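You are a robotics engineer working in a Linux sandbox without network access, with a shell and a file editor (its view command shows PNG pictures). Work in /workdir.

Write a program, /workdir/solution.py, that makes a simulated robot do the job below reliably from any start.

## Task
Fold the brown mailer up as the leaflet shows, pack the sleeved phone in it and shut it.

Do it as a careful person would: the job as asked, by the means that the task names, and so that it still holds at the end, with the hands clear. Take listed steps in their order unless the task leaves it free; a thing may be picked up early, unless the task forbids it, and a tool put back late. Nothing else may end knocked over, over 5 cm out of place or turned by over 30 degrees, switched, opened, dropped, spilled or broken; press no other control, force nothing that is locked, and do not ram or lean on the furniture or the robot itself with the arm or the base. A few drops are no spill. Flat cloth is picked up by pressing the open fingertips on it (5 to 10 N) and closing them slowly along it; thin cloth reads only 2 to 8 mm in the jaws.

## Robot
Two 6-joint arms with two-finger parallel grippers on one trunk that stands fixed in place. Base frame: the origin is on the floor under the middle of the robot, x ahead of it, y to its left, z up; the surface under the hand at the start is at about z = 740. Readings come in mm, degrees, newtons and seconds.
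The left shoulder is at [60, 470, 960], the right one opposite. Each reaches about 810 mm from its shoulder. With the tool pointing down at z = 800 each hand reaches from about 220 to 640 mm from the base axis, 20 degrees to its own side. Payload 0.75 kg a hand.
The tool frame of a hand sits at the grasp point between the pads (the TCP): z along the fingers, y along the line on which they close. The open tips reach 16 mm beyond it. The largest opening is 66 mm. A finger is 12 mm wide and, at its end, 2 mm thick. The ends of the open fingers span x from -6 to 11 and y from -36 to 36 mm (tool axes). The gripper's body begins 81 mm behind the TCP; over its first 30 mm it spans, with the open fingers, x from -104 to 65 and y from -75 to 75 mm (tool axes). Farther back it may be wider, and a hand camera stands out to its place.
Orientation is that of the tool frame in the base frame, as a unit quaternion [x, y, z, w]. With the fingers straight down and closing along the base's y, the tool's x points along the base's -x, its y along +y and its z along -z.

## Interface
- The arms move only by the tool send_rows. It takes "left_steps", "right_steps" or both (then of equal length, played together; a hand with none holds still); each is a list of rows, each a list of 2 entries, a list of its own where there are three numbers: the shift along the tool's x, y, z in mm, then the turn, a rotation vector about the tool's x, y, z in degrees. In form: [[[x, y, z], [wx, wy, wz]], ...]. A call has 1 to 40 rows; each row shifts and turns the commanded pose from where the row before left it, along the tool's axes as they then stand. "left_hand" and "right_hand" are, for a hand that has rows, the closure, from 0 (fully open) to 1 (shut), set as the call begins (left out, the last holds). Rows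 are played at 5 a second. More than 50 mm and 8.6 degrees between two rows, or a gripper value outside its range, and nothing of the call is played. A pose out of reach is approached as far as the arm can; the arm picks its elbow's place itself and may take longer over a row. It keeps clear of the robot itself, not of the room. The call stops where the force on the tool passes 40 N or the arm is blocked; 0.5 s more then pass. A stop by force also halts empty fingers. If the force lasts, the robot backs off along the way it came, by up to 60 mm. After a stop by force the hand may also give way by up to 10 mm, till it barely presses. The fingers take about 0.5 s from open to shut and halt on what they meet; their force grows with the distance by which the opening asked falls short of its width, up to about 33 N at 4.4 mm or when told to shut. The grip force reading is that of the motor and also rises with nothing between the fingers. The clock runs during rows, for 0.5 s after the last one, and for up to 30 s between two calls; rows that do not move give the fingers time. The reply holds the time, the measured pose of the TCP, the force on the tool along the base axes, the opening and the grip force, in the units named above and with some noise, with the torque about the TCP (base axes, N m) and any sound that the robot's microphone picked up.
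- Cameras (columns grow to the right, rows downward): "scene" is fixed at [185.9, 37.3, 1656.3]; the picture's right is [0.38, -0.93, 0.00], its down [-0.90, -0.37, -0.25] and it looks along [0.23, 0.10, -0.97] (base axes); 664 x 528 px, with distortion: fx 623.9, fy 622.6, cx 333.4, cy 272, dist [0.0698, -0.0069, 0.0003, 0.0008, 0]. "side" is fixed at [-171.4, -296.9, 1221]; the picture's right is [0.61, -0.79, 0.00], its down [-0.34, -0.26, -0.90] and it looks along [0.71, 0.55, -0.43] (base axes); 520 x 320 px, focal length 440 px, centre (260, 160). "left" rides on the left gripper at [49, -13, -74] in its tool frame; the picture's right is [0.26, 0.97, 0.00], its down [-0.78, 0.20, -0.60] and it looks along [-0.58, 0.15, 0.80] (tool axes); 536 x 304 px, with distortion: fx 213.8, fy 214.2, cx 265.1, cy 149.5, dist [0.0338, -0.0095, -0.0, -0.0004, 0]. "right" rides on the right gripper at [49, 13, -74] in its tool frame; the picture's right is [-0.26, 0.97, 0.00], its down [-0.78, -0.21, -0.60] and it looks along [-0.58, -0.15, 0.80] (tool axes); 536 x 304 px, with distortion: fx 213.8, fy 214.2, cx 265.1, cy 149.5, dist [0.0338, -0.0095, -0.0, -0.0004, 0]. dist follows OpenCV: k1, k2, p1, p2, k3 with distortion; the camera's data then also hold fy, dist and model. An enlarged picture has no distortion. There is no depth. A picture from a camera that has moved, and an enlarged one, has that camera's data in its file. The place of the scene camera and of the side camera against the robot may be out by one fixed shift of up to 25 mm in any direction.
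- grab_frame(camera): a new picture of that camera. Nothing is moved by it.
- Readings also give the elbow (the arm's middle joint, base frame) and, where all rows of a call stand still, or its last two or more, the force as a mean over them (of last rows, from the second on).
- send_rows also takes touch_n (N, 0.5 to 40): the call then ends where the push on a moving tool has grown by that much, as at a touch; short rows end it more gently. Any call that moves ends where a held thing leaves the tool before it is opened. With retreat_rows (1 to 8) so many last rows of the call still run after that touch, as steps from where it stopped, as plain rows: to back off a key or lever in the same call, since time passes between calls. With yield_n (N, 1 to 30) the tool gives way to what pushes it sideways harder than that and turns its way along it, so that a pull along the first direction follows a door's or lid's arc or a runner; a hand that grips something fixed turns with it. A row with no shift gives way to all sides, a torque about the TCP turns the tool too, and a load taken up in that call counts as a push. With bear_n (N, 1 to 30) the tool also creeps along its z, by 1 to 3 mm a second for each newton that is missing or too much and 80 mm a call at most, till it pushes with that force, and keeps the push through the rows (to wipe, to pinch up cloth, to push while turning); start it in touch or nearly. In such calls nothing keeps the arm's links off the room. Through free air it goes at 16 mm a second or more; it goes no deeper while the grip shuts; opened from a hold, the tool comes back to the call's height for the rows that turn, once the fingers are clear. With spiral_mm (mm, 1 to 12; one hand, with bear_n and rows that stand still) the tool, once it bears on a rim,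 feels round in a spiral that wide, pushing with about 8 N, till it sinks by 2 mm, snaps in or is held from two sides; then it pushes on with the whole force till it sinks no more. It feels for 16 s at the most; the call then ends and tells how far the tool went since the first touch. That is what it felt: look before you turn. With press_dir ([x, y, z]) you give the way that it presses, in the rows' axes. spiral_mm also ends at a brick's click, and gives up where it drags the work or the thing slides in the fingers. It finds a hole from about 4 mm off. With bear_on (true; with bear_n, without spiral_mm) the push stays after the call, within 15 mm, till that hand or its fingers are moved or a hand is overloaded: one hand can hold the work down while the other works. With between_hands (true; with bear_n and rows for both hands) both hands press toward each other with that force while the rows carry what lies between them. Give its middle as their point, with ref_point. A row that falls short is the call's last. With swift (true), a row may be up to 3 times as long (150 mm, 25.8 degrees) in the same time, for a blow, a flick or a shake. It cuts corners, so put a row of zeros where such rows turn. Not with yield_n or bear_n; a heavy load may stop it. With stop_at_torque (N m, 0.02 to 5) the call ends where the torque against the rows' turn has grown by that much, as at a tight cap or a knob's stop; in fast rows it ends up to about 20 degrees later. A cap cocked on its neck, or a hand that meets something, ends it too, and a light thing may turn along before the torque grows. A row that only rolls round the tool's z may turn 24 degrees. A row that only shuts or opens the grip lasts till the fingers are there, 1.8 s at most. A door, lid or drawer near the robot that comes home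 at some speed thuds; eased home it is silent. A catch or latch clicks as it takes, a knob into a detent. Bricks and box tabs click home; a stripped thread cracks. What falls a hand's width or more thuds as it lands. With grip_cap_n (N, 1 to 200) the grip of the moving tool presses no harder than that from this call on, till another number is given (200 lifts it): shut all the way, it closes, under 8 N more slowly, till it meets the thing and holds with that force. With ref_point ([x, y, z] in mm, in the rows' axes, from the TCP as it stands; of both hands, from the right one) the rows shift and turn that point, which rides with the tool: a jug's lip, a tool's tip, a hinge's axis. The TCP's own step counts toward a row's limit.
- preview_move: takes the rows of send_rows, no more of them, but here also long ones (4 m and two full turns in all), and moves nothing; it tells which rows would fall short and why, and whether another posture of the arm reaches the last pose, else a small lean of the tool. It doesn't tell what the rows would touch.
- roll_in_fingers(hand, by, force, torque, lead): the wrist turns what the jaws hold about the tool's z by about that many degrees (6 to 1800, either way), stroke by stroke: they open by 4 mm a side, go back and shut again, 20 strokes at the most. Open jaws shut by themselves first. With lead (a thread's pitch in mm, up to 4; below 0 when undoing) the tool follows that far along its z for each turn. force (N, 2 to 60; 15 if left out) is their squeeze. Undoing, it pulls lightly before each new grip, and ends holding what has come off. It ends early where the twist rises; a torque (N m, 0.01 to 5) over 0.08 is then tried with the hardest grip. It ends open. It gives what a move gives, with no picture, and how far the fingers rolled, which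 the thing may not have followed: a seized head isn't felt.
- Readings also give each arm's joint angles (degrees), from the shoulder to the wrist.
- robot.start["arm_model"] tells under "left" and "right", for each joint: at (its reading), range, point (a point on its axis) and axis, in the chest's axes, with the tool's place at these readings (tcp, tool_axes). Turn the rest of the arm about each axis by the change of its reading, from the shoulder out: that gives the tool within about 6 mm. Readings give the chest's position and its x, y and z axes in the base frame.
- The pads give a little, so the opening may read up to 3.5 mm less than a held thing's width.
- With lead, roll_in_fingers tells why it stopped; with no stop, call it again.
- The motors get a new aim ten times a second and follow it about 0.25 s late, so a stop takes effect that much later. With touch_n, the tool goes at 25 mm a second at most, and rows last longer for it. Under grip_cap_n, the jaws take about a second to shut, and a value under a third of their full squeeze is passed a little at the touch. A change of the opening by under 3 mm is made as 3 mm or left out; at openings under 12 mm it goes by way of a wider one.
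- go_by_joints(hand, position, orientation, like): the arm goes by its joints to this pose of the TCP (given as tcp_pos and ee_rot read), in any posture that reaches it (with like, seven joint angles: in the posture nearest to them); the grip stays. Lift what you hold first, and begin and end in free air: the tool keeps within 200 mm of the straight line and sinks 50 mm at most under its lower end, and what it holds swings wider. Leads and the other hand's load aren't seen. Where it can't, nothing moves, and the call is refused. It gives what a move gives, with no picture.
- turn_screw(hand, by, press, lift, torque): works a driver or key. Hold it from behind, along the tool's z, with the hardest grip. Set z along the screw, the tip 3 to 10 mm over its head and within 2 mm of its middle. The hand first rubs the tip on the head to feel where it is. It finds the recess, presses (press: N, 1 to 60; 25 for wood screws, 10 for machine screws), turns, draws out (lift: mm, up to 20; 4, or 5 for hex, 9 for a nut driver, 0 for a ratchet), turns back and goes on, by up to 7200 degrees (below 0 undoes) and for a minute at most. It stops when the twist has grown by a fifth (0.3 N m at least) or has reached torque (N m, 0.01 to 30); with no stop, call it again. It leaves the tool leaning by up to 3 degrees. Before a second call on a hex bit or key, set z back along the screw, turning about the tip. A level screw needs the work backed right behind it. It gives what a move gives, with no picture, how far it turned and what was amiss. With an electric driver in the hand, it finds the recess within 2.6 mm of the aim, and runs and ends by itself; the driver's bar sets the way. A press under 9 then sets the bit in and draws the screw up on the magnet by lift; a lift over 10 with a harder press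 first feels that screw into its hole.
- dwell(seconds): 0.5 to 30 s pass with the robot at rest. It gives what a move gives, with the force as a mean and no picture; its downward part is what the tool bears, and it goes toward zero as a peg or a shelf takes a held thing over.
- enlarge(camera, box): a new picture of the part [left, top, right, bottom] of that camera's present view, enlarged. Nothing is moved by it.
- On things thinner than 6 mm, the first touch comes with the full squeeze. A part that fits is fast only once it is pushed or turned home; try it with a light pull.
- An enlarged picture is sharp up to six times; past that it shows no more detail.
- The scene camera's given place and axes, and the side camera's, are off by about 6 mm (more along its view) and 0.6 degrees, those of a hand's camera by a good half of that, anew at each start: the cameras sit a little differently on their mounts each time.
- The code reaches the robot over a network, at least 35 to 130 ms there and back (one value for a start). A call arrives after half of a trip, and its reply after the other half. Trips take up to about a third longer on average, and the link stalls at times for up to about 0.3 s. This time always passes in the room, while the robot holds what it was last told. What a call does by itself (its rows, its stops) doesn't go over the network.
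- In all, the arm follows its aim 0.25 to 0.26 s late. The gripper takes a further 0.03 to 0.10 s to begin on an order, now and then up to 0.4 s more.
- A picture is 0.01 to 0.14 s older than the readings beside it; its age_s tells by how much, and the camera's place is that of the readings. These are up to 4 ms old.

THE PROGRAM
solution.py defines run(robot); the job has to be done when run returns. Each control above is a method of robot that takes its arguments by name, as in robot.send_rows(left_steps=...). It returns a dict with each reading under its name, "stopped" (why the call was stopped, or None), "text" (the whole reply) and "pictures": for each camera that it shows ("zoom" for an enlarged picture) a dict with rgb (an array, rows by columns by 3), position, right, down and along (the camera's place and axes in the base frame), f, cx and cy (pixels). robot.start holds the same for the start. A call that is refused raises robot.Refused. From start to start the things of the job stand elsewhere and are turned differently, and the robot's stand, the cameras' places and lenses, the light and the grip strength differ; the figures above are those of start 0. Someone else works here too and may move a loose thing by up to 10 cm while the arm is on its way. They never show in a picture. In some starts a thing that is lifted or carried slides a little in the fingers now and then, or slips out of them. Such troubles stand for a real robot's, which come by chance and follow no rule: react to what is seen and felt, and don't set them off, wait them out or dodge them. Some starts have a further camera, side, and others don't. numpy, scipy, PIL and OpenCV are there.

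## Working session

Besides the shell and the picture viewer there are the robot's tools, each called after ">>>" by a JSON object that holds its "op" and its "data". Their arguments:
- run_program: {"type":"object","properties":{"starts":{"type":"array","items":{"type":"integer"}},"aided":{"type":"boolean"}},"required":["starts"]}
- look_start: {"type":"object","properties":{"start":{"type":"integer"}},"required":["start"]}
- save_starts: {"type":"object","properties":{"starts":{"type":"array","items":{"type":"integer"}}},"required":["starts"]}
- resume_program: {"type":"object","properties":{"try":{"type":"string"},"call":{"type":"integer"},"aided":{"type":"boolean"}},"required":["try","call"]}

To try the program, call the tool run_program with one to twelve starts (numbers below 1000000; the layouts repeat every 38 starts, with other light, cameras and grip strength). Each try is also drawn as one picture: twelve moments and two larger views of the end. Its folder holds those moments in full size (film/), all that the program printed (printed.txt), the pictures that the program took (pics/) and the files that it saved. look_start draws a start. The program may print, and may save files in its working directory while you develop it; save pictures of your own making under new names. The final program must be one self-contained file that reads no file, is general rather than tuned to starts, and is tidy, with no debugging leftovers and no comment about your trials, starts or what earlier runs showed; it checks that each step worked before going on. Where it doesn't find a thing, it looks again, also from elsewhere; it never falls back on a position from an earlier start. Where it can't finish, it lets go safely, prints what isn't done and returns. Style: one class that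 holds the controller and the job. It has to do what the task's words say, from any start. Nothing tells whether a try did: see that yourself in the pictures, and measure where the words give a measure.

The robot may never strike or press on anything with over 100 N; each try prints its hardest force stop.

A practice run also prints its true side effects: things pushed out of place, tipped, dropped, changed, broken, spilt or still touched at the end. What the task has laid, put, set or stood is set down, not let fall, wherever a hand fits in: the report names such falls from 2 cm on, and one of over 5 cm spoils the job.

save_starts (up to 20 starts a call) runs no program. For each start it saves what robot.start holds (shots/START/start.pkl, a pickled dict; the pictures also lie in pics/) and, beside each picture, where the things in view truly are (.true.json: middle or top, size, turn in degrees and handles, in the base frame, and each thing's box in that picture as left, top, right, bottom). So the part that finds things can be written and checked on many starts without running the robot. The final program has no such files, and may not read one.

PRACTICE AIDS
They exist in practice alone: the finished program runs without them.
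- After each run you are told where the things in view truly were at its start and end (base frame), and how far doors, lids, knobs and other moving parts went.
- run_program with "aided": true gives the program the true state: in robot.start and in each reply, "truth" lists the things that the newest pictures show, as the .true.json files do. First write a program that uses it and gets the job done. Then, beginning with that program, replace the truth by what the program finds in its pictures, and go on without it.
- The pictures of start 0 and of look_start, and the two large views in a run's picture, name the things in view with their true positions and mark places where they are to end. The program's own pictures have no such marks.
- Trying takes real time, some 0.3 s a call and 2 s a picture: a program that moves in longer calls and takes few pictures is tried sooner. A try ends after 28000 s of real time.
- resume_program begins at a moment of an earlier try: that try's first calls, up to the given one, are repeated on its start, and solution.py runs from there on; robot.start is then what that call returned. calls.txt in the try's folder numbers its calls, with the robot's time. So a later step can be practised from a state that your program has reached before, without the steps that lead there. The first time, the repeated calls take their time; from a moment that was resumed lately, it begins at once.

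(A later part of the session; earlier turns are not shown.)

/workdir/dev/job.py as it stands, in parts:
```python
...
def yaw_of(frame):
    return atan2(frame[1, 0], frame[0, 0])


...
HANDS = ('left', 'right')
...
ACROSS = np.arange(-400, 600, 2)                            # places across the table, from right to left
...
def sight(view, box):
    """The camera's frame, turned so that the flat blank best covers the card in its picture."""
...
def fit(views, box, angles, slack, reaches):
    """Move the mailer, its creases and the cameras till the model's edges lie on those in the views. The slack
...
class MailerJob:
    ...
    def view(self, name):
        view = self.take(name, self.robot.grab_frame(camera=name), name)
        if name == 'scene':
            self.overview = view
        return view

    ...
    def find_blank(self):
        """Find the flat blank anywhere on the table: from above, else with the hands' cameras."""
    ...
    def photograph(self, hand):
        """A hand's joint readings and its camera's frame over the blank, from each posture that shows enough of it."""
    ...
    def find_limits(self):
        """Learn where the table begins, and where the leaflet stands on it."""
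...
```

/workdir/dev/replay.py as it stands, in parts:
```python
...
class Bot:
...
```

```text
truly, at the start (base frame, mm): brown mailer middle [385.0, 18.0, 741.0], turned 48.0 degrees; sleeved phone middle [400.0, -260.0, 756.0], turned -108.0 degrees; brown mailer inside top [382.0, 20.0, 743.0], turned 48.0 degrees; brown mailer back wall middle [328.0, 69.0, 741.0], turned to -0.0 degrees (shut 90.0, open 0.0); brown mailer lid middle [272.0, 118.0, 741.0], turned to -0.0 degrees (shut 90.0, open 0.0); brown mailer right lid wing middle [335.0, 193.0, 741.0], turned to 0.0 degrees (shut 90.0, open 0.0); brown mailer right back ear middle [404.0, 152.0, 741.0], turned to 0.0 degrees (shut 90.0, open 0.0); brown mailer tuck flap middle [219.0, 166.0, 741.0], turned to -0.0 degrees (shut 90.0, open 0.0); brown mailer right outer wall middle [462.0, 104.0, 741.0], turned to -0.0 degrees (shut 90.0, open 0.0); brown mailer right wall top middle [479.0, 124.0, 741.0], turned to 0.0 degrees (shut 90.0, open 0.0); brown mailer left lid wing middle [205.0, 46.0, 741.0], turned to 0.0 degrees (shut 90.0, open 0.0); brown mailer left back ear middle [254.0, -17.0, 741.0], turned to 0.0 degrees (shut 90.0, open 0.0); brown mailer right inner wall middle [496.0, 143.0, 741.0], turned to 0.0 degrees (shut 90.0, open 0.0); brown mailer front wall middle [442.0, -33.0, 741.0], turned to 0.0 degrees (shut 90.0, open 0.0); brown mailer left outer wall middle [308.0, -69.0, 741.0], turned to 0.0 degrees (shut 90.0, open 0.0); brown mailer right front ear middle [516.0, 52.0, 741.0], turned to -0.0 degrees (shut 90.0, open 0.0)
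truly, at the end (base frame, mm): brown mailer middle [377.0, -5.0, 741.0], turned -88.0 degrees; sleeved phone middle [388.0, -7.0, 755.0], turned -178.0 degrees; brown mailer inside top [381.0, -5.0, 743.0], turned -88.0 degrees; blue parts tray middle [403.0, -260.0, 745.0], turned -109.0 degrees; brown mailer right wall top middle [380.0, -96.0, 786.0], turned to 93.6 degrees (shut 90.0, open 0.0); brown mailer right front ear middle [349.0, -97.0, 763.0], turned to 89.4 degrees (shut 90.0, open 0.0); brown mailer left wall top middle [374.0, 85.0, 786.0], turned to 93.6 degrees (shut 90.0, open 0.0); brown mailer left front ear middle [343.0, 84.0, 763.0], turned to 89.4 degrees (shut 90.0, open 0.0); brown mailer right outer wall middle [380.0, -99.0, 764.0], turned to 89.4 degrees (shut 90.0, open 0.0); brown mailer right inner wall middle [380.0, -92.0, 764.0], turned to 85.5 degrees (shut 90.0, open 0.0); brown mailer right lid wing middle [379.0, -86.0, 768.0], turned to 95.2 degrees (shut 90.0, open 0.0); brown mailer left outer wall middle [374.0, 88.0, 764.0], turned to 89.4 degrees (shut 90.0, open 0.0); brown mailer left inner wall middle [374.0, 81.0, 764.0], turned to 85.5 degrees (shut 90.0, open 0.0); brown mailer left lid wing middle [373.0, 76.0, 768.0], turned to 91.2 degrees (shut 90.0, open 0.0); brown mailer right back ear middle [410.0, -94.0, 762.0], turned to 89.5 degrees (shut 90.0, open 0.0); brown mailer left back ear middle [404.0, 86.0, 762.0], turned to 89.5 degrees (shut 90.0, open 0.0)
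truly, parts that move: brown mailer back wall turns from 90 (shut) to 0 (open) degrees: -0 at the start, -0 to 146.7 on the way, 91.6 at the end; brown mailer lid turns from 90 (shut) to 0 (open) degrees: -0 at the start, -4.1 to 90.9 on the way, 90.9 at the end; brown mailer right lid wing turns from 90 (shut) to 0 (open) degrees: 0 at the start, 0 to 163.9 on the way, 95.2 at the end; brown mailer right back ear turns from 90 (shut) to 0 (open) degrees: 0 at the start, -24.6 to 145.6 on the way, 89.5 at the end; brown mailer tuck flap turns from 90 (shut) to 0 (open) degrees: -0 at the start, -0 to 113.7 on the way, 88.5 at the end; brown mailer right outer wall turns from 90 (shut) to 0 (open) degrees: -0 at the start, -0.3 to 90.6 on the way, 89.4 at the end; brown mailer right wall top turns from 90 (shut) to 0 (open) degrees: 0 at the start, -0.3 to 98.7 on the way, 93.6 at the end; brown mailer left lid wing turns from 90 (shut) to 0 (open) degrees: 0 at the start, 0 to 160.8 on the way, 91.2 at the end
The phone is packed and the mailer is shut.

start 301: the program ran to its end; ended at 1990 s after 1002 calls; force stops 0; side effects: none; picture: runs/121_start301/film.png
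truly, at the start (base frame, mm): brown mailer middle [371.0, 166.0, 741.0], turned -74.0 degrees; sleeved phone middle [424.0, -122.0, 756.0], turned 87.0 degrees; brown mailer inside top [375.0, 167.0, 743.0], turned -74.0 degrees; brown mailer right front ear middle [330.0, 37.0, 741.0], turned to -0.0 degrees (shut 90.0, open 0.0); brown mailer right inner wall middle [418.0, 6.0, 741.0], turned to 0.0 degrees (shut 90.0, open 0.0); brown mailer right wall top middle [411.0, 30.0, 741.0], turned to 0.0 degrees (shut 90.0, open 0.0); brown mailer right outer wall middle [403.0, 55.0, 741.0], turned to 0.0 degrees (shut 90.0, open 0.0); blue parts tray middle [424.0, -122.0, 745.0], turned 87.0 degrees; brown mailer left outer wall middle [338.0, 278.0, 741.0], turned to 0.0 degrees (shut 90.0, open 0.0); brown mailer left wall top middle [331.0, 302.0, 741.0], turned to 0.0 degrees (shut 90.0, open 0.0); brown mailer left front ear middle [267.0, 254.0, 741.0], turned to -0.0 degrees (shut 90.0, open 0.0); brown mailer left back ear middle [411.0, 296.0, 741.0], turned to 0.0 degrees (shut 90.0, open 0.0); brown mailer left inner wall middle [324.0, 327.0, 741.0], turned to 0.0 degrees (shut 90.0, open 0.0); brown mailer front wall middle [298.0, 145.0, 741.0], turned to 0.0 degrees (shut 90.0, open 0.0); brown mailer back wall middle [445.0, 188.0, 741.0], turned to -0.0 degrees (shut 90.0, open 0.0); brown mailer right back ear middle [475.0, 79.0, 741.0], turned to 0.0 degrees (shut 90.0, open 0.0)
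truly, at the end (base frame, mm): brown mailer middle [362.0, 108.0, 741.0], turned -87.0 degrees; sleeved phone middle [366.0, 109.0, 755.0], turned 3.0 degrees; brown mailer inside top [366.0, 108.0, 743.0], turned -87.0 degrees; brown mailer left wall top middle [358.0, 198.0, 786.0], turned to 93.7 degrees (shut 90.0, open 0.0); brown mailer left front ear middle [327.0, 197.0, 763.0], turned to 89.4 degrees (shut 90.0, open 0.0); brown mailer left outer wall middle [357.0, 202.0, 764.0], turned to 89.4 degrees (shut 90.0, open 0.0); brown mailer left lid wing middle [358.0, 189.0, 768.0], turned to 95.1 degrees (shut 90.0, open 0.0); brown mailer left inner wall middle [358.0, 194.0, 764.0], turned to 85.4 degrees (shut 90.0, open 0.0); brown mailer left back ear middle [388.0, 200.0, 762.0], turned to 89.5 degrees (shut 90.0, open 0.0); brown mailer front wall middle [308.0, 106.0, 764.0], turned to 89.3 degrees (shut 90.0, open 0.0); brown mailer tuck flap middle [311.0, 106.0, 763.0], turned to 87.9 degrees (shut 90.0, open 0.0); brown mailer lid middle [363.0, 108.0, 784.0], turned to 91.5 degrees (shut 90.0, open 0.0); brown mailer back wall middle [415.0, 111.0, 764.0], turned to 91.0 degrees (shut 90.0, open 0.0); blue parts tray middle [427.0, -121.0, 745.0], turned 86.0 degrees; brown mailer right wall top middle [366.0, 18.0, 786.0], turned to 93.3 degrees (shut 90.0, open 0.0); brown mailer right lid wing middle [365.0, 26.0, 768.0], turned to 90.0 degrees (shut 90.0, open 0.0)
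truly, parts that move: brown mailer right front ear turns from 90 (shut) to 0 (open) degrees: -0 at the start, -21.4 to 150.4 on the way, 89.4 at the end; brown mailer right inner wall turns from 90 (shut) to 0 (open) degrees: 0 at the start, 0 to 109.3 on the way, 85.8 at the end; brown mailer right wall top turns from 90 (shut) to 0 (open) degrees: 0 at the start, -0.2 to 98.3 on the way, 93.3 at the end; brown mailer right outer wall turns from 90 (shut) to 0 (open) degrees: 0 at the start, -0.3 to 90.8 on the way, 89.4 at the end; brown mailer left outer wall turns from 90 (shut) to 0 (open) degrees: 0 at the start, -0.3 to 90.6 on the way, 89.4 at the end; brown mailer left wall top turns from 90 (shut) to 0 (open) degrees: 0 at the start, -0.6 to 98.9 on the way, 93.7 at the end; brown mailer left front ear turns from 90 (shut) to 0 (open) degrees: -0 at the start, -21.4 to 151.5 on the way, 89.4 at the end; brown mailer left back ear turns from 90 (shut) to 0 (open) degrees: 0 at the start, -25.5 to 150.9 on the way, 89.5 at the end
lay the blank ready: once more
The phone is packed and the mailer is shut.

start 302: the program ran to its end; ended at 309 s after 157 calls; force stops 0; side effects: none; picture: runs/121_start302/film.png
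truly, at the start (base frame, mm): brown mailer middle [328.0, 244.0, 741.0], turned 37.0 degrees; sleeved phone middle [376.0, -67.0, 756.0], turned -67.0 degrees; brown mailer inside top [326.0, 247.0, 743.0], turned 37.0 degrees; brown mailer left front ear middle [284.0, 115.0, 741.0], turned to -0.0 degrees (shut 90.0, open 0.0); blue parts tray middle [376.0, -67.0, 745.0], turned -67.0 degrees; brown mailer left inner wall middle [195.0, 142.0, 741.0], turned to 0.0 degrees (shut 90.0, open 0.0); brown mailer left wall top middle [215.0, 157.0, 741.0], turned to 0.0 degrees (shut 90.0, open 0.0); brown mailer left outer wall middle [236.0, 173.0, 741.0], turned to -0.0 degrees (shut 90.0, open 0.0); brown mailer front wall middle [374.0, 183.0, 741.0], turned to 0.0 degrees (shut 90.0, open 0.0); brown mailer left back ear middle [192.0, 235.0, 741.0], turned to 0.0 degrees (shut 90.0, open 0.0); brown mailer right lid wing middle [312.0, 425.0, 741.0], turned to 0.0 degrees (shut 90.0, open 0.0); brown mailer right back ear middle [372.0, 372.0, 741.0], turned to 0.0 degrees (shut 90.0, open 0.0); brown mailer lid middle [236.0, 364.0, 741.0], turned to -0.0 degrees (shut 90.0, open 0.0); brown mailer back wall middle [281.0, 305.0, 741.0], turned to -0.0 degrees (shut 90.0, open 0.0); brown mailer tuck flap middle [193.0, 421.0, 741.0], turned to -0.0 degrees (shut 90.0, open 0.0); brown mailer right outer wall middle [420.0, 314.0, 741.0], turned to -0.0 degrees (shut 90.0, open 0.0)
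truly, at the end (base frame, mm): brown mailer middle [328.0, 244.0, 741.0], turned 37.0 degrees; sleeved phone middle [376.0, -67.0, 756.0], turned -67.0 degrees; brown mailer inside top [326.0, 247.0, 743.0], turned 37.0 degrees; brown mailer back wall middle [281.0, 305.0, 741.0], turned to -0.0 degrees (shut 90.0, open 0.0); brown mailer lid middle [236.0, 364.0, 741.0], turned to -0.0 degrees (shut 90.0, open 0.0); brown mailer left lid wing middle [157.0, 306.0, 741.0], turned to 0.0 degrees (shut 90.0, open 0.0); brown mailer left back ear middle [192.0, 235.0, 741.0], turned to 0.0 degrees (shut 90.0, open 0.0); brown mailer tuck flap middle [193.0, 421.0, 741.0], turned to -0.0 degrees (shut 90.0, open 0.0); brown mailer left outer wall middle [236.0, 173.0, 741.0], turned to -0.0 degrees (shut 90.0, open 0.0); brown mailer right lid wing middle [312.0, 425.0, 741.0], turned to 0.0 degrees (shut 90.0, open 0.0); brown mailer left wall top middle [215.0, 157.0, 741.0], turned to 0.0 degrees (shut 90.0, open 0.0); brown mailer right back ear middle [372.0, 372.0, 741.0], turned to 0.0 degrees (shut 90.0, open 0.0); brown mailer left inner wall middle [195.0, 142.0, 741.0], turned to 0.0 degrees (shut 90.0, open 0.0); brown mailer right outer wall middle [420.0, 314.0, 741.0], turned to -0.0 degrees (shut 90.0, open 0.0); brown mailer front wall middle [374.0, 183.0, 741.0], turned to 0.0 degrees (shut 90.0, open 0.0); brown mailer left front ear middle [284.0, 115.0, 741.0], turned to -0.0 degrees (shut 90.0, open 0.0)
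truly, parts that move: brown mailer left front ear turns from 90 (shut) to 0 (open) degrees: -0 at the start, -0 to -0 on the way, -0 at the end; brown mailer left inner wall turns from 90 (shut) to 0 (open) degrees: 0 at the start, 0 to 0 on the way, 0 at the end; brown mailer left wall top turns from 90 (shut) to 0 (open) degrees: 0 at the start, 0 to 0 on the way, 0 at the end; brown mailer left outer wall turns from 90 (shut) to 0 (open) degrees: -0 at the start, -0 to -0 on the way, -0 at the end; brown mailer front wall turns from 90 (shut) to 0 (open) degrees: 0 at the start, 0 to 0 on the way, 0 at the end; brown mailer left back ear turns from 90 (shut) to 0 (open) degrees: 0 at the start, 0 to 0 on the way, 0 at the end; brown mailer right lid wing turns from 90 (shut) to 0 (open) degrees: 0 at the start, 0 to 0 on the way, 0 at the end; brown mailer right back ear turns from 90 (shut) to 0 (open) degrees: 0 at the start, 0 to 0 on the way, 0 at the end
Gave up: the cameras could not be matched to the blank. Not done: make room for the work, raise the front and back walls, fold the ears in, latch the side walls, pack the phone, shut the lid, put the tray back, see that the lid stays shut.

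start 303: the program ran to its end; ended at 2092 s after 1065 calls; force stops 0; side effects: none; picture: runs/121_start303/film.png
truly, at the start (base frame, mm): brown mailer middle [362.0, 266.0, 741.0], turned -83.0 degrees; sleeved phone middle [325.0, -47.0, 756.0], turned -78.0 degrees; brown mailer inside top [366.0, 267.0, 743.0], turned -83.0 degrees; blue parts tray middle [325.0, -47.0, 745.0], turned -78.0 degrees; brown mailer right front ear middle [302.0, 144.0, 741.0], turned to -0.0 degrees (shut 90.0, open 0.0); brown mailer right inner wall middle [384.0, 101.0, 741.0], turned to 0.0 degrees (shut 90.0, open 0.0); brown mailer right wall top middle [380.0, 126.0, 741.0], turned to 0.0 degrees (shut 90.0, open 0.0); brown mailer right outer wall middle [377.0, 151.0, 741.0], turned to 0.0 degrees (shut 90.0, open 0.0); brown mailer left outer wall middle [347.0, 381.0, 741.0], turned to 0.0 degrees (shut 90.0, open 0.0); brown mailer left wall top middle [343.0, 407.0, 741.0], turned to 0.0 degrees (shut 90.0, open 0.0); brown mailer left back ear middle [422.0, 388.0, 741.0], turned to 0.0 degrees (shut 90.0, open 0.0); brown mailer left inner wall middle [340.0, 432.0, 741.0], turned to 0.0 degrees (shut 90.0, open 0.0); brown mailer left front ear middle [272.0, 369.0, 741.0], turned to -0.0 degrees (shut 90.0, open 0.0); brown mailer left lid wing middle [501.0, 383.0, 741.0], turned to 0.0 degrees (shut 90.0, open 0.0); brown mailer back wall middle [438.0, 276.0, 741.0], turned to -0.0 degrees (shut 90.0, open 0.0); brown mailer right back ear middle [451.0, 164.0, 741.0], turned to 0.0 degrees (shut 90.0, open 0.0)
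truly, at the end (base frame, mm): brown mailer middle [377.0, 192.0, 741.0], turned -90.0 degrees; sleeved phone middle [383.0, 191.0, 755.0], turned 0.0 degrees; brown mailer inside top [381.0, 192.0, 743.0], turned -90.0 degrees; brown mailer left wall top middle [376.0, 282.0, 786.0], turned to 93.3 degrees (shut 90.0, open 0.0); brown mailer left front ear middle [345.0, 282.0, 763.0], turned to 89.4 degrees (shut 90.0, open 0.0); brown mailer left lid wing middle [376.0, 274.0, 768.0], turned to 90.2 degrees (shut 90.0, open 0.0); brown mailer left outer wall middle [376.0, 285.0, 764.0], turned to 89.4 degrees (shut 90.0, open 0.0); brown mailer left inner wall middle [376.0, 278.0, 764.0], turned to 85.8 degrees (shut 90.0, open 0.0); brown mailer front wall middle [323.0, 191.0, 764.0], turned to 89.3 degrees (shut 90.0, open 0.0); brown mailer tuck flap middle [326.0, 191.0, 763.0], turned to 87.9 degrees (shut 90.0, open 0.0); brown mailer lid middle [378.0, 192.0, 784.0], turned to 91.5 degrees (shut 90.0, open 0.0); brown mailer left back ear middle [407.0, 282.0, 762.0], turned to 89.5 degrees (shut 90.0, open 0.0); brown mailer back wall middle [430.0, 192.0, 764.0], turned to 91.0 degrees (shut 90.0, open 0.0); brown mailer right wall top middle [377.0, 102.0, 786.0], turned to 94.7 degrees (shut 90.0, open 0.0); brown mailer right front ear middle [346.0, 101.0, 763.0], turned to 89.4 degrees (shut 90.0, open 0.0); brown mailer right lid wing middle [377.0, 112.0, 768.0], turned to 98.4 degrees (shut 90.0, open 0.0)
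truly, parts that move: brown mailer right front ear turns from 90 (shut) to 0 (open) degrees: -0 at the start, -35 to 149.1 on the way, 89.4 at the end; brown mailer right inner wall turns from 90 (shut) to 0 (open) degrees: 0 at the start, -0.3 to 109.1 on the way, 84.4 at the end; brown mailer right wall top turns from 90 (shut) to 0 (open) degrees: 0 at the start, -0.4 to 98.9 on the way, 94.7 at the end; brown mailer right outer wall turns from 90 (shut) to 0 (open) degrees: 0 at the start, -0.3 to 90.6 on the way, 89.4 at the end; brown mailer left outer wall turns from 90 (shut) to 0 (open) degrees: 0 at the start, -0.3 to 90.6 on the way, 89.4 at the end; brown mailer left wall top turns from 90 (shut) to 0 (open) degrees: 0 at the start, -0.5 to 99.1 on the way, 93.3 at the end; brown mailer left back ear turns from 90 (shut) to 0 (open) degrees: 0 at the start, -26.8 to 145.1 on the way, 89.5 at the end; brown mailer left inner wall turns from 90 (shut) to 0 (open) degrees: 0 at the start, 0 to 109.2 on the way, 85.8 at the end
lay the blank ready: once more
lay the blank ready: once more
lift the tuck flap: once more
The phone is packed and the mailer is shut.

start 304: the program ran to its end; ended at 2091 s after 1065 calls; force stops 1, the hardest at 40 N; side effects: none; picture: runs/121_start304/film.png
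truly, at the start (base frame, mm): brown mailer middle [398.0, 208.0, 741.0], turned -38.0 degrees; sleeved phone middle [410.0, -91.0, 756.0], turned 116.0 degrees; brown mailer inside top [401.0, 211.0, 743.0], turned -38.0 degrees; blue parts tray middle [410.0, -91.0, 745.0], turned 116.0 degrees; brown mailer left back ear middle [356.0, 337.0, 741.0], turned to 0.0 degrees (shut 90.0, open 0.0); brown mailer back wall middle [446.0, 268.0, 741.0], turned to -0.0 degrees (shut 90.0, open 0.0); brown mailer left outer wall middle [307.0, 280.0, 741.0], turned to 0.0 degrees (shut 90.0, open 0.0); brown mailer left lid wing middle [417.0, 389.0, 741.0], turned to 0.0 degrees (shut 90.0, open 0.0); brown mailer left wall top middle [287.0, 296.0, 741.0], turned to 0.0 degrees (shut 90.0, open 0.0); brown mailer right front ear middle [440.0, 78.0, 741.0], turned to -0.0 degrees (shut 90.0, open 0.0); brown mailer lid middle [492.0, 326.0, 741.0], turned to -0.0 degrees (shut 90.0, open 0.0); brown mailer left inner wall middle [267.0, 312.0, 741.0], turned to 0.0 degrees (shut 90.0, open 0.0); brown mailer front wall middle [351.0, 148.0, 741.0], turned to 0.0 degrees (shut 90.0, open 0.0); brown mailer left front ear middle [263.0, 219.0, 741.0], turned to -0.0 degrees (shut 90.0, open 0.0); brown mailer tuck flap middle [537.0, 382.0, 741.0], turned to -0.0 degrees (shut 90.0, open 0.0); brown mailer right back ear middle [533.0, 196.0, 741.0], turned to 0.0 degrees (shut 90.0, open 0.0)
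truly, at the end (base frame, mm): brown mailer middle [365.0, 167.0, 741.0], turned -89.0 degrees; sleeved phone middle [370.0, 169.0, 755.0], turned 179.0 degrees; brown mailer inside top [369.0, 167.0, 743.0], turned -89.0 degrees; brown mailer left wall top middle [364.0, 257.0, 786.0], turned to 93.2 degrees (shut 90.0, open 0.0); brown mailer left front ear middle [333.0, 257.0, 763.0], turned to 89.4 degrees (shut 90.0, open 0.0); brown mailer left lid wing middle [364.0, 249.0, 768.0], turned to 89.9 degrees (shut 90.0, open 0.0); brown mailer left outer wall middle [364.0, 260.0, 764.0], turned to 89.4 degrees (shut 90.0, open 0.0); brown mailer left inner wall middle [364.0, 253.0, 764.0], turned to 85.9 degrees (shut 90.0, open 0.0); brown mailer front wall middle [311.0, 166.0, 764.0], turned to 89.3 degrees (shut 90.0, open 0.0); brown mailer tuck flap middle [314.0, 166.0, 763.0], turned to 87.9 degrees (shut 90.0, open 0.0); brown mailer lid middle [366.0, 167.0, 784.0], turned to 91.5 degrees (shut 90.0, open 0.0); brown mailer left back ear middle [394.0, 257.0, 762.0], turned to 89.5 degrees (shut 90.0, open 0.0); brown mailer back wall middle [418.0, 167.0, 764.0], turned to 91.0 degrees (shut 90.0, open 0.0); brown mailer right wall top middle [366.0, 77.0, 786.0], turned to 94.2 degrees (shut 90.0, open 0.0); brown mailer right front ear middle [335.0, 76.0, 763.0], turned to 89.4 degrees (shut 90.0, open 0.0); brown mailer right lid wing middle [365.0, 86.0, 768.0], turned to 92.8 degrees (shut 90.0, open 0.0)
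truly, parts that move: brown mailer left back ear turns from 90 (shut) to 0 (open) degrees: 0 at the start, -23.3 to 146.2 on the way, 89.5 at the end; brown mailer back wall turns from 90 (shut) to 0 (open) degrees: -0 at the start, -0.1 to 146.2 on the way, 91 at the end; brown mailer left outer wall turns from 90 (shut) to 0 (open) degrees: 0 at the start, -0.3 to 90.6 on the way, 89.4 at the end; brown mailer left lid wing turns from 90 (shut) to 0 (open) degrees: 0 at the start, 0 to 163.9 on the way, 89.9 at the end; brown mailer left wall top turns from 90 (shut) to 0 (open) degrees: 0 at the start, -0.4 to 98.6 on the way, 93.2 at the end; brown mailer right front ear turns from 90 (shut) to 0 (open) degrees: -0 at the start, -33.5 to 147.9 on the way, 89.4 at the end; brown mailer lid turns from 90 (shut) to 0 (open) degrees: -0 at the start, -3.2 to 91.5 on the way, 91.5 at the end; brown mailer left inner wall turns from 90 (shut) to 0 (open) degrees: 0 at the start, 0 to 109.5 on the way, 85.9 at the end
lay the blank ready: once more
lift the front wall: stopped in row 27 (right hand): the force on the tool passed its limit at 40 N (the readings are from after the stop); the commanded pose is now the measured one
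lift the front wall: once more
The phone is packed and the mailer is shut.
```

View /workdir/runs/121_start296/film.png

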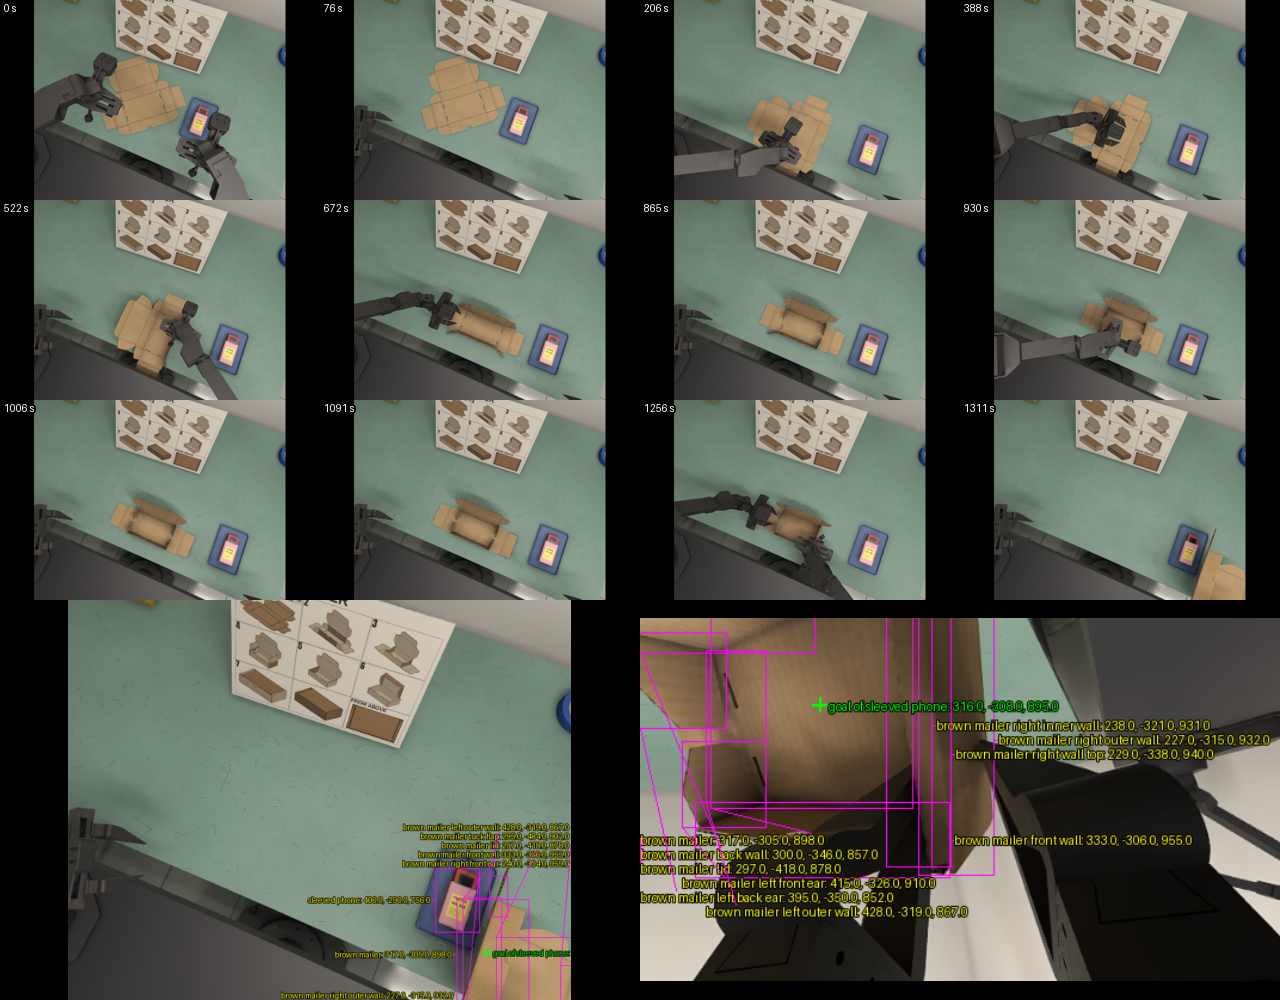

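```bash
cd /workdir/runs/121_start296; tail -60 calls.txt | cut -c1-260; ls pics | tail -30; ls
```

```text
610 1209.7 s send_rows
611 1211.4 s send_rows
612 1212.8 s send_rows
613 1214.6 s send_rows
614 1216.2 s send_rows
615 1217.9 s send_rows
616 1219.5 s send_rows
617 1221.2 s send_rows
618 1224.1 s send_rows
619 1226.6 s send_rows
620 1229.2 s send_rows
621 1231.7 s send_rows
622 1233.1 s send_rows
623 1234.8 s send_rows
624 1236.0 s send_rows
625 1237.1 s send_rows
626 1238.6 s send_rows
627 1240.0 s send_rows
628 1241.3 s send_rows
629 1242.7 s send_rows
630 1244.4 s send_rows
631 1245.5 s send_rows
632 1246.7 s send_rows
633 1248.0 s send_rows
634 1249.2 s send_rows
635 1250.7 s send_rows
636 1252.1 s send_rows
637 1253.4 s send_rows
638 1254.7 s send_rows
639 1256.5 s send_rows
640 1257.6 s send_rows
641 1258.8 s send_rows
642 1259.9 s send_rows
643 1261.0 s send_rows
644 1262.6 s send_rows
645 1263.9 s send_rows
646 1265.3 s send_rows
647 1266.6 s send_rows
648 1267.5 s send_rows
649 1269.3 s send_rows
650 1271.6 s go_by_joints
651 1272.9 s send_rows
652 1274.7 s send_rows
653 1276.4 s send_rows
654 1278.1 s go_by_joints
655 1278.2 s grab_frame
656 1278.4 s enlarge
657 1278.5 s enlarge
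658 1281.2 s grab_frame
659 1281.5 s enlarge
660 1281.7 s enlarge
661 1283.4 s grab_frame
662 1284.2 s enlarge
663 1284.3 s enlarge
664 1286.9 s grab_frame
665 1296.6 s enlarge
666 1296.7 s enlarge
667 1298.5 s grab_frame
668 1310.7 s enlarge
669 1310.8 s enlarge
697_scene.json
697_scene.png
698_zoom.json
698_zoom.png
699_zoom.json
699_zoom.png
700_scene.json
700_scene.png
701_zoom.json
701_zoom.png
702_zoom.json
702_zoom.png
703_scene.json
703_scene.png
704_zoom.json
704_zoom.png
705_zoom.json
705_zoom.png
706_left.json
706_left.png
707_zoom.json
707_zoom.png
708_zoom.json
708_zoom.png
709_right.json
709_right.png
710_zoom.json
710_zoom.png
711_zoom.json
711_zoom.png
calls.txt
film
film.png
pics
printed.txt
solution.py
```

```bash
cd /workdir/runs/121_start302; ls pics | grep png | tr '\n' ' '; head -30 calls.txt | cut -c1-200
```

```text
000_left.png 000_right.png 000_scene.png 000_side.png 004_scene.png 005_scene.png 006_scene.png 010_left.png 014_left.png 018_left.png 022_left.png 026_left.png 029_left.png 034_left.png 042_right.png 045_right.png 049_right.png 052_right.png 056_right.png 060_right.png 065_right.png 069_scene.png 070_scene.png 074_left.png 077_left.png 081_left.png 084_left.png 088_left.png 091_left.png 096_left.png 103_right.png 107_right.png 110_right.png 113_right.png 117_right.png 120_right.png 125_right.png 129_scene.png 130_scene.png 133_left.png 136_left.png 140_left.png 143_left.png 146_left.png 150_left.png 155_left.png 162_right.png 165_right.png 168_right.png 171_right.png 175_right.png 178_right.png 183_right.png 186_scene.png 1 2.0 s go_by_joints
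2 5.1 s go_by_joints
3 5.1 s grab_frame
4 5.6 s grab_frame
5 5.8 s grab_frame
6 11.1 s send_rows
7 11.8 s send_rows
8 11.9 s grab_frame
9 15.8 s send_rows
10 16.5 s send_rows
11 16.6 s grab_frame
12 22.6 s send_rows
13 23.4 s send_rows
14 23.4 s grab_frame
15 28.4 s send_rows
16 29.1 s send_rows
17 29.1 s grab_frame
18 32.9 s send_rows
19 33.7 s send_rows
20 33.7 s grab_frame
21 37.5 s send_rows
22 38.2 s send_rows
23 38.3 s grab_frame
24 47.4 s send_rows
25 51.4 s send_rows
26 52.1 s send_rows
27 52.2 s grab_frame
28 61.2 s send_rows
29 62.4 s send_rows
30 63.1 s go_by_joints
```

```bash
cd /workdir/runs/121_start302/pics; python3 - <<'E'
import cv2,numpy as np,glob
fs=['010_left','014_left','018_left','022_left','026_left','029_left','034_left','042_right','045_right','049_right','052_right','056_right','060_right','065_right']
ims=[cv2.resize(cv2.imread(f+'.png'),(402,228),interpolation=cv2.INTER_AREA) for f in fs]
ims+=[cv2.resize(cv2.imread(f+'.png'),(402,228),interpolation=cv2.INTER_AREA) for f in('006_scene','069_scene')]
cv2.imwrite('/workdir/dev/m302.png',np.vstack([np.hstack(ims[i:i+4]) for i in range(0,16,4)]))
E
cat /workdir/dev/replay.py; cat /workdir/dev/rec.py; cat /workdir/dev/rr.py
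```

```text
"""replay the pictures of an unaided run through the program's own perception (motions are no-ops)"""
from dj import *
import sys
class Bot:
    Refused=KeyError
    def __init__(s,run):
        s.dir=glob.glob(f'/workdir/runs/{run}*')[0]; s.files=sorted(glob.glob(s.dir+'/pics/*.png'),key=lambda f:int(f.split('/')[-1].split('_')[0]))
        s.start=dict(pickle.load(open('/workdir/shots/0/start.pkl','rb')))
        s.start['pictures']={f.split('_')[-1][:-4]:s.pic(f) for f in s.files if '/000_' in f}; s.files=[f for f in s.files if '/000_' not in f]
    def pic(s,f): return {**json.load(open(f[:-3]+'json')),'rgb':cv2.imread(f)[...,::-1].copy()}
    def next(s,key):
        while not s.files[0].endswith(key+'.png'): print('skip',s.files.pop(0)[-14:])
        s.last=s.files.pop(0); return {'pictures':{key:s.pic(s.last)}}
    def grab_frame(s,camera): return s.next(camera)
    def enlarge(s,camera,box): return s.next('zoom')
    def seek(s,n): s.files=[f for f in s.files if int(f.split('/')[-1].split('_')[0])>=n]
class Replay(MailerJob):
    def note(s,*a): pass
    def dbg(s,*a,**k): pass
    def swing(s,*a,**k): pass
    stay=leave=jump=swing
    def close_view(s,hand,*a): return s.take(hand,s.robot.enlarge(hand,0),'zoom')
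    def take(s,n,r,k):
        v=super().take(n,r,k); s.__dict__.setdefault('P',{})[n]=(r['pictures'][k],v.frame); return v
    def show(s,*c):
        s.P={}; old=(s.box,dict(s.angle)); s.look(*c); print(s.robot.last[-12:],round(s.share,2),s.box[:2,3].round(),round(yaw_of(s.box)),{SH(k):round(v) for k,v in s.angle.items() if abs(v)>2})
        return dict(pics=s.P,old=old,creases=c,box=s.box,angle=dict(s.angle),fresh=[])
import sys,pickle; sys.path.insert(0,'/workdir/dev')
import final_old
class Rec:
    def __init__(s,r): s.r=r; s.f=open('rec.pk','wb'); pickle.dump(r.start,s.f)
    def __getattr__(s,n):
        f=getattr(s.r,n)
        if not callable(f) or n=='Refused': return f
        def g(**k):
            r=f(**k); pickle.dump((n,k,r if n in('grab_frame','enlarge') else {a:b for a,b in r.items() if a!='pictures'}),s.f); s.f.flush(); return r
        return g
def run(robot): final_old.run(Rec(robot))
"""replay a recorded unaided run through Dev: python3 rr.py 108_start163 ; writes out.txt, trace.txt and state dumps into the run dir"""
import sys,os; sys.path.insert(0,'/workdir/dev')
from dj import *
d=glob.glob('/workdir/runs/'+sys.argv[1]+'*')[0]; os.chdir(d)
for f in('trace.txt','log.txt'):
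    if os.path.exists(f): os.remove(f)
class End(BaseException): pass
class Tape:
    class Refused(Exception): pass
    def __init__(s): s.f=open('rec.pk','rb'); s.start=pickle.load(s.f); s.i=0
    def __getattr__(s,n):
        def g(**k):
            try: m,kw,r=pickle.load(s.f)
            except EOFError: raise End
            s.i+=1
            if m!=n: print('DIVERGED',s.i,n,m,file=sys.__stdout__); raise End
            for a in k:
                x,y=k[a],kw.get(a)
                if a.endswith('steps') and y is not None: x,y=np.sum(x,0),np.sum(y,0)
                if y is None or (x!=y if isinstance(x,str) else not np.allclose(x,y,atol=.3)): s.__dict__.setdefault('diff',[]).append((s.i,a))
            return r
        return g
class R(Dev):
    def dump(s,name='state',loud=True):
        pickle.dump({a:v for a,v in s.__dict__.items() if a not in('robot','reply','P','overview')}|{'ncall':s.robot.n},open(name+'.pkl','wb')); s.trace('DUMP',name,s.robot.n)
    def look(s,*c):
        super().look(*c); s.trace('LOOK',s.nlook); s.dump(f'l{s.nlook}')
tape=Tape(); tape.diff=[]
try: R(tape).main()
except End: pass
print(tape.i,'calls; differing',len(tape.diff),tape.diff[:6])
```

View /workdir/dev/m302.png

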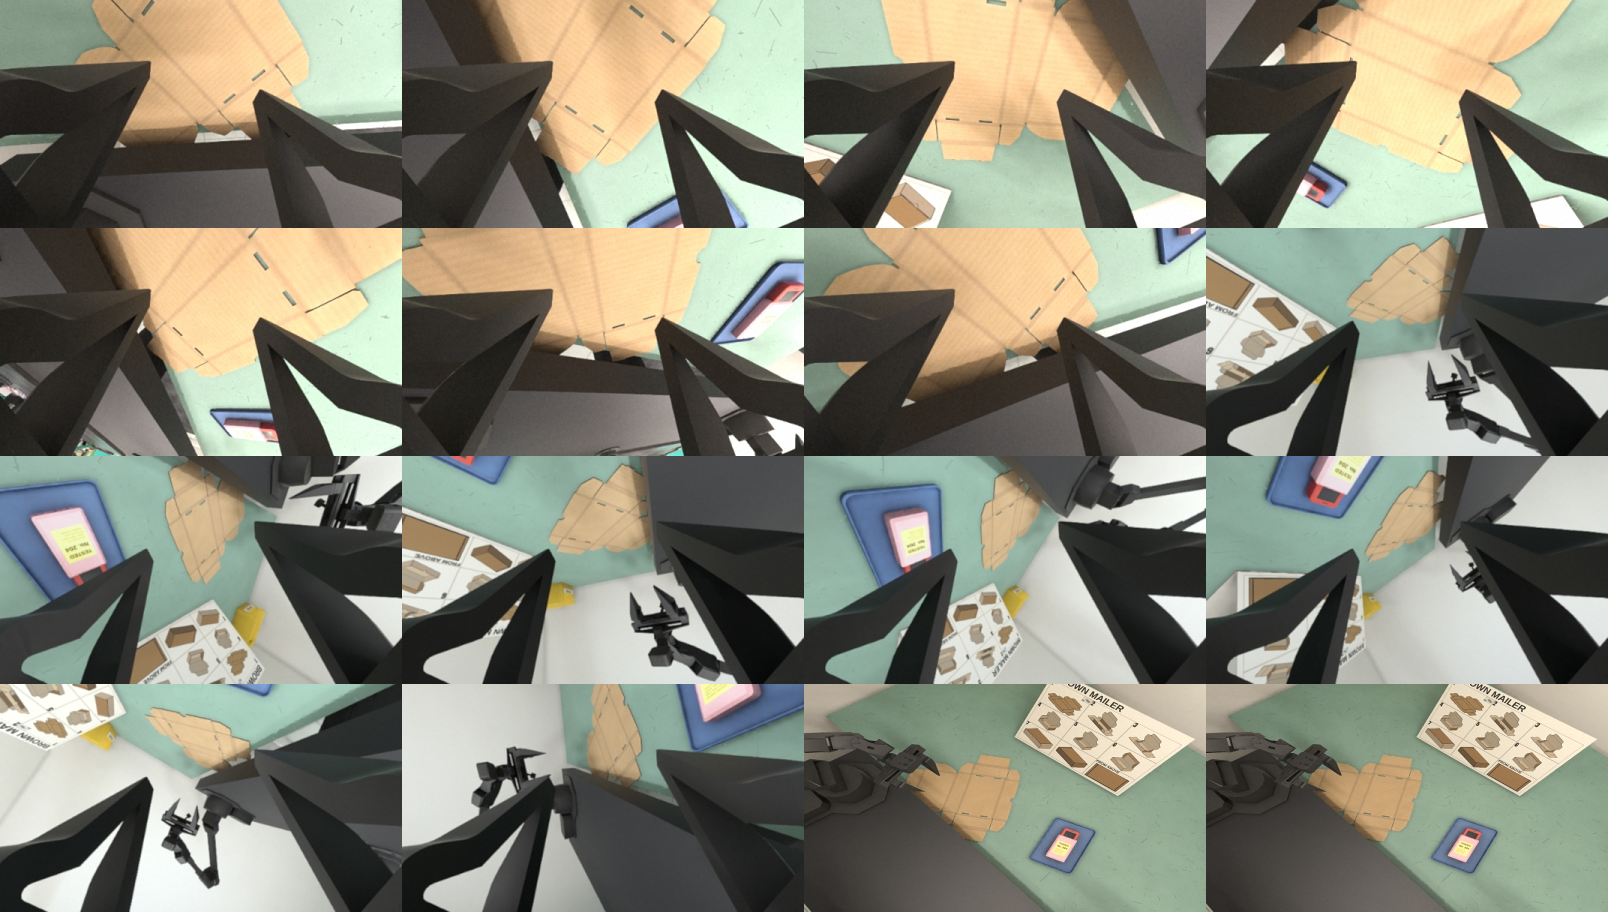

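```bash
cd /workdir/dev; cat > t37.py <<'E'
from replay import *
class R(Replay):
    def note(s,*a): print(s.robot.last[-14:],*a)
    def take(s,n,r,k):
        v=super().take(n,r,k); s.__dict__.setdefault('V',[]).append(v); return v
j=R(Bot(sys.argv[1]))
j.find_blank(); j.find_limits(); print(j.box[:3,3],yaw_of(j.box),j.far.min(),j.edge)
j.find_blank()
for h in HANDS: j.photograph(h)
pal=np.array([(90,90,90),(0,160,0),(0,120,220),(255,255,255),(255,0,0),(200,100,255),(0,0,255),(0,255,255),(255,0,255)],np.uint8)
ims=[cv2.resize(pal[v.kinds],(402,228),interpolation=cv2.INTER_NEAREST) for v in j.V[3:11]]
cv2.imwrite('m302.png',np.vstack([np.hstack(ims[i:i+4]) for i in range(0,8,4)]))
for v in j.V[3:11]: print(v.bright)
E
python3 t37.py 121_start302
```

```text
[308.4 221.3 740. ] 37.25189084759729 574 160
s/010_left.png shot left 0.38333333333333336
s/014_left.png shot left 0.31666666666666665
s/018_left.png shot left 0.8083333333333333
s/022_left.png shot left 0.3416666666666667
s/026_left.png shot left 0.16666666666666666
s/029_left.png shot left 0.15833333333333333
s/034_left.png shot left 0.5583333333333333
/042_right.png shot right 0.9841269841269841
/045_right.png shot right 0.9791666666666666
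/049_right.png shot right 0.9947916666666666
/052_right.png shot right 0.9528795811518325
/056_right.png shot right 0.9438202247191011
/060_right.png shot right 0.9388888888888889
/065_right.png shot right 0.98
234.419
249.31801
216.39473
229.25824
248.25159
249.1756
176.36314
183.6591
```

View /workdir/dev/m302.png

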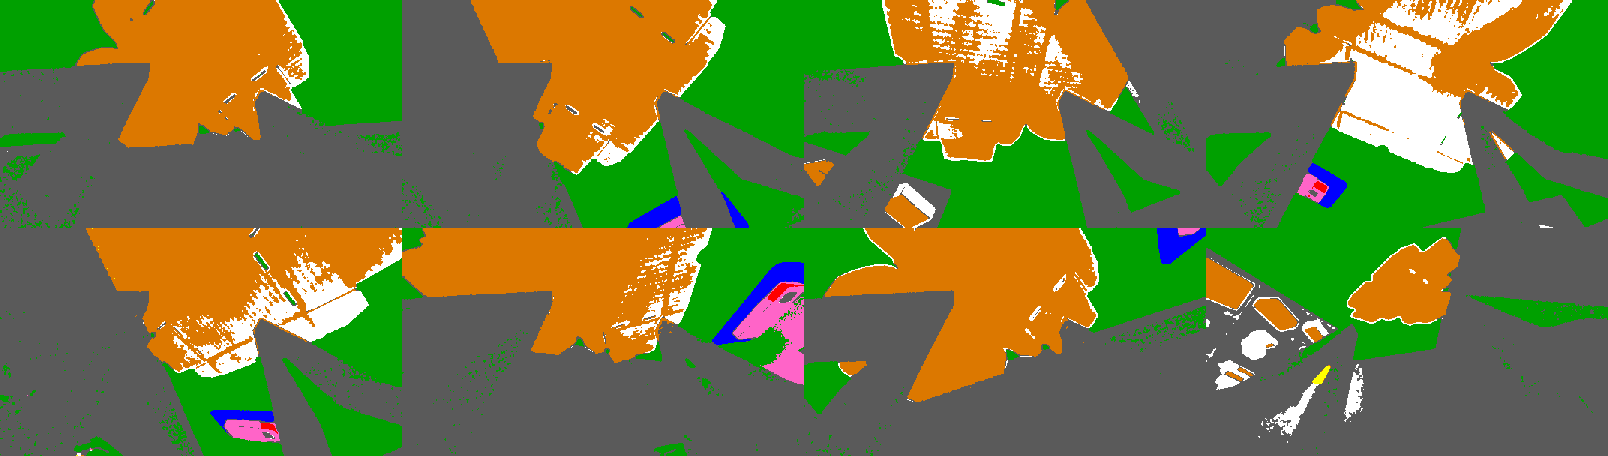

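```bash
cd /workdir/dev; python3 - <<'E'
import cv2,numpy as np
d='/workdir/runs/121_start302/pics/'
for f,pts in (('022_left',[(270,130),(330,190),(300,40),(480,120),(450,290),(150,240)]),('018_left',[(220,60),(230,190),(150,260),(300,250)]),('026_left',[(330,110),(400,110),(450,180),(300,260)]),('029_left',[(350,90),(470,110),(480,140),(420,150)])):
    im=cv2.GaussianBlur(cv2.imread(d+f+'.png')[...,::-1],(0,0),1.5)
    print(f,[(im[y,x].tolist()) for x,y in pts])
E
cat > t38.py <<'E'
from replay import *
import os
# shares of all hand pictures taken in surveys
class R(Replay):
    def note(s,*a):
        if a[0]=='shot': s.sh.append(f'{a[1][0]}{a[2]*100:.0f}')
def go(run):
    b=Bot(run); j=R(b); fs=b.files; out=[]
    names=[f.split('_')[-1][:-4] for f in fs]
    i=0
    while i<len(fs):
        if names[i]=='scene' and names[i+1:i+4]==['left']*3:
            k=i+1
            while names[k]!='scene': k+=1
            b.files=[fs[i]]; j.far=np.full(len(ACROSS),520); j.find_blank(); sh=[]
            for f in fs[i+1:k]:
                h=f.split('_')[-1][:-4]; b.files=[f]; view=j.view(h); view.frame=sight(view,j.box)
                _,_,(fr,),share=fit([view],j.box,j.angle,{'box':(.01,.01),'camera':(20,6)},(16,8,4,2,2,2)); sh.append(f'{h[0]}{share*100:.0f}')
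            print(run,j.box[:2,3].round(),round(yaw_of(j.box)),' '.join(sh),flush=True); i=k
        else: i+=1
for r in sys.argv[1:]: go(r)
E
(python3 t38.py 121_start295 121_start296 121_start297 121_start298 121_start299 > /tmp/a.txt &  python3 t38.py 121_start300 121_start301 121_start302 121_start303 121_start304 > /tmp/b.txt; wait); cat /tmp/a.txt /tmp/b.txt
```

```text
022_left [[254, 238, 178], [253, 245, 184], [254, 231, 174], [192, 219, 193], [254, 254, 254], [62, 47, 56]]
018_left [[254, 222, 168], [243, 197, 149], [210, 183, 155], [187, 214, 189]]
026_left [[255, 227, 170], [255, 217, 165], [82, 81, 70], [138, 113, 128]]
029_left [[254, 214, 163], [122, 89, 98], [236, 253, 232], [143, 166, 207]]
121_start295 [478.  62.] 1 l100 l98 l99 l99 l96 l98 r100 r99 r100 r98 r99 r99
121_start295 [387.  -2.] 2 l100 l100 l99 l91 l79 l77 l36 r99 r100 r100 r100 r99 r98 r99
121_start296 [392. 151.] -49 l97 l99 l32 l35 l98 l99 l98 r99 r100 r98 r97 r96 r98
121_start296 [308.  23.] 0 l100 l100 l99 l93 l35 l93 l54 r99 r100 r98 r99 r100 r96 r100
121_start297 [347.  88.] 15 l100 l100 l100 l94 l97 l84 l80 r100 r100 r100 r98 r99 r99
121_start297 [345.  15.] 1 l100 l100 l99 l93 l84 l94 l82 r100 r100 r99 r100 r99 r99 r100
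121_start298 [333.  38.] -25 l99 l100 l98 l96 l92 l94 l100 r100 r100 r100 r99 r100 r100
121_start298 [325.   6.] -1 l100 l100 l100 l93 l99 l96 l88 r100 r100 r100 r99 r100 r98 r100
121_start299 [259. 216.] -108 l100 l100 l100 l99 l98 l100 r100 r100 r99 r100 r98 r100 r99
121_start299 [305. 150.] 0 l90 l100 l100 l89 l88 l82 r99 r100 r99 r99 r98 r98 r99
121_start300 [387.  -4.] 48 l99 l99 l98 l96 l98 l94 l85 r98 r100 r100 r100 r100 r100
121_start300 [359. -14.] 4 l99 l100 l99 l95 l85 l90 l82 r99 r100 r100 r99 r97 r100 r99
121_start301 [359. 174.] -74 l96 l100 l98 l95 l99 l95 r99 r100 r98 r99 r100 r99 r100
121_start301 [332.  12.] 0 l100 l100 l100 l89 l83 l96 l83 r100 r100 r100 r100 r100 r98 r100
121_start302 [308. 221.] 37 l38 l32 l81 l34 l17 l16 l56 r98 r98 r99 r95 r94 r94 r98
121_start302 [308. 221.] 37 l33 l16 l92 l72 l11 l16 l54 r97 r98 r99 r96 r94 r94 r98
121_start302 [308. 221.] 37 l31 l48 l90 l88 l13 l41 l31 r98 r98 r99 r95 r95 r94 r97
121_start303 [386. 248.] -83 l100 l100 l99 l95 l96 l100 l100 r98 r99 r95 r98 r100 r98 r98
121_start303 [368. -10.] -2 l100 l99 l100 l95 l87 l95 l82 r99 r99 r99 r100 r99 r98 r100
121_start304 [412. 229.] -39 l100 l100 l100 l99 l99 l99 l99 r97 r98 r98 r98 r96 r98 r97
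121_start304 [351.  27.] -2 l100 l99 l99 l92 l85 l97 l82 r100 r100 r100 r100 r100 r94 r100
```

```bash
cd /workdir/dev; cp final.py final_121.py; cp final.py final_old.py; cp rec.py ../solution.py
```

```text
(no output)
```

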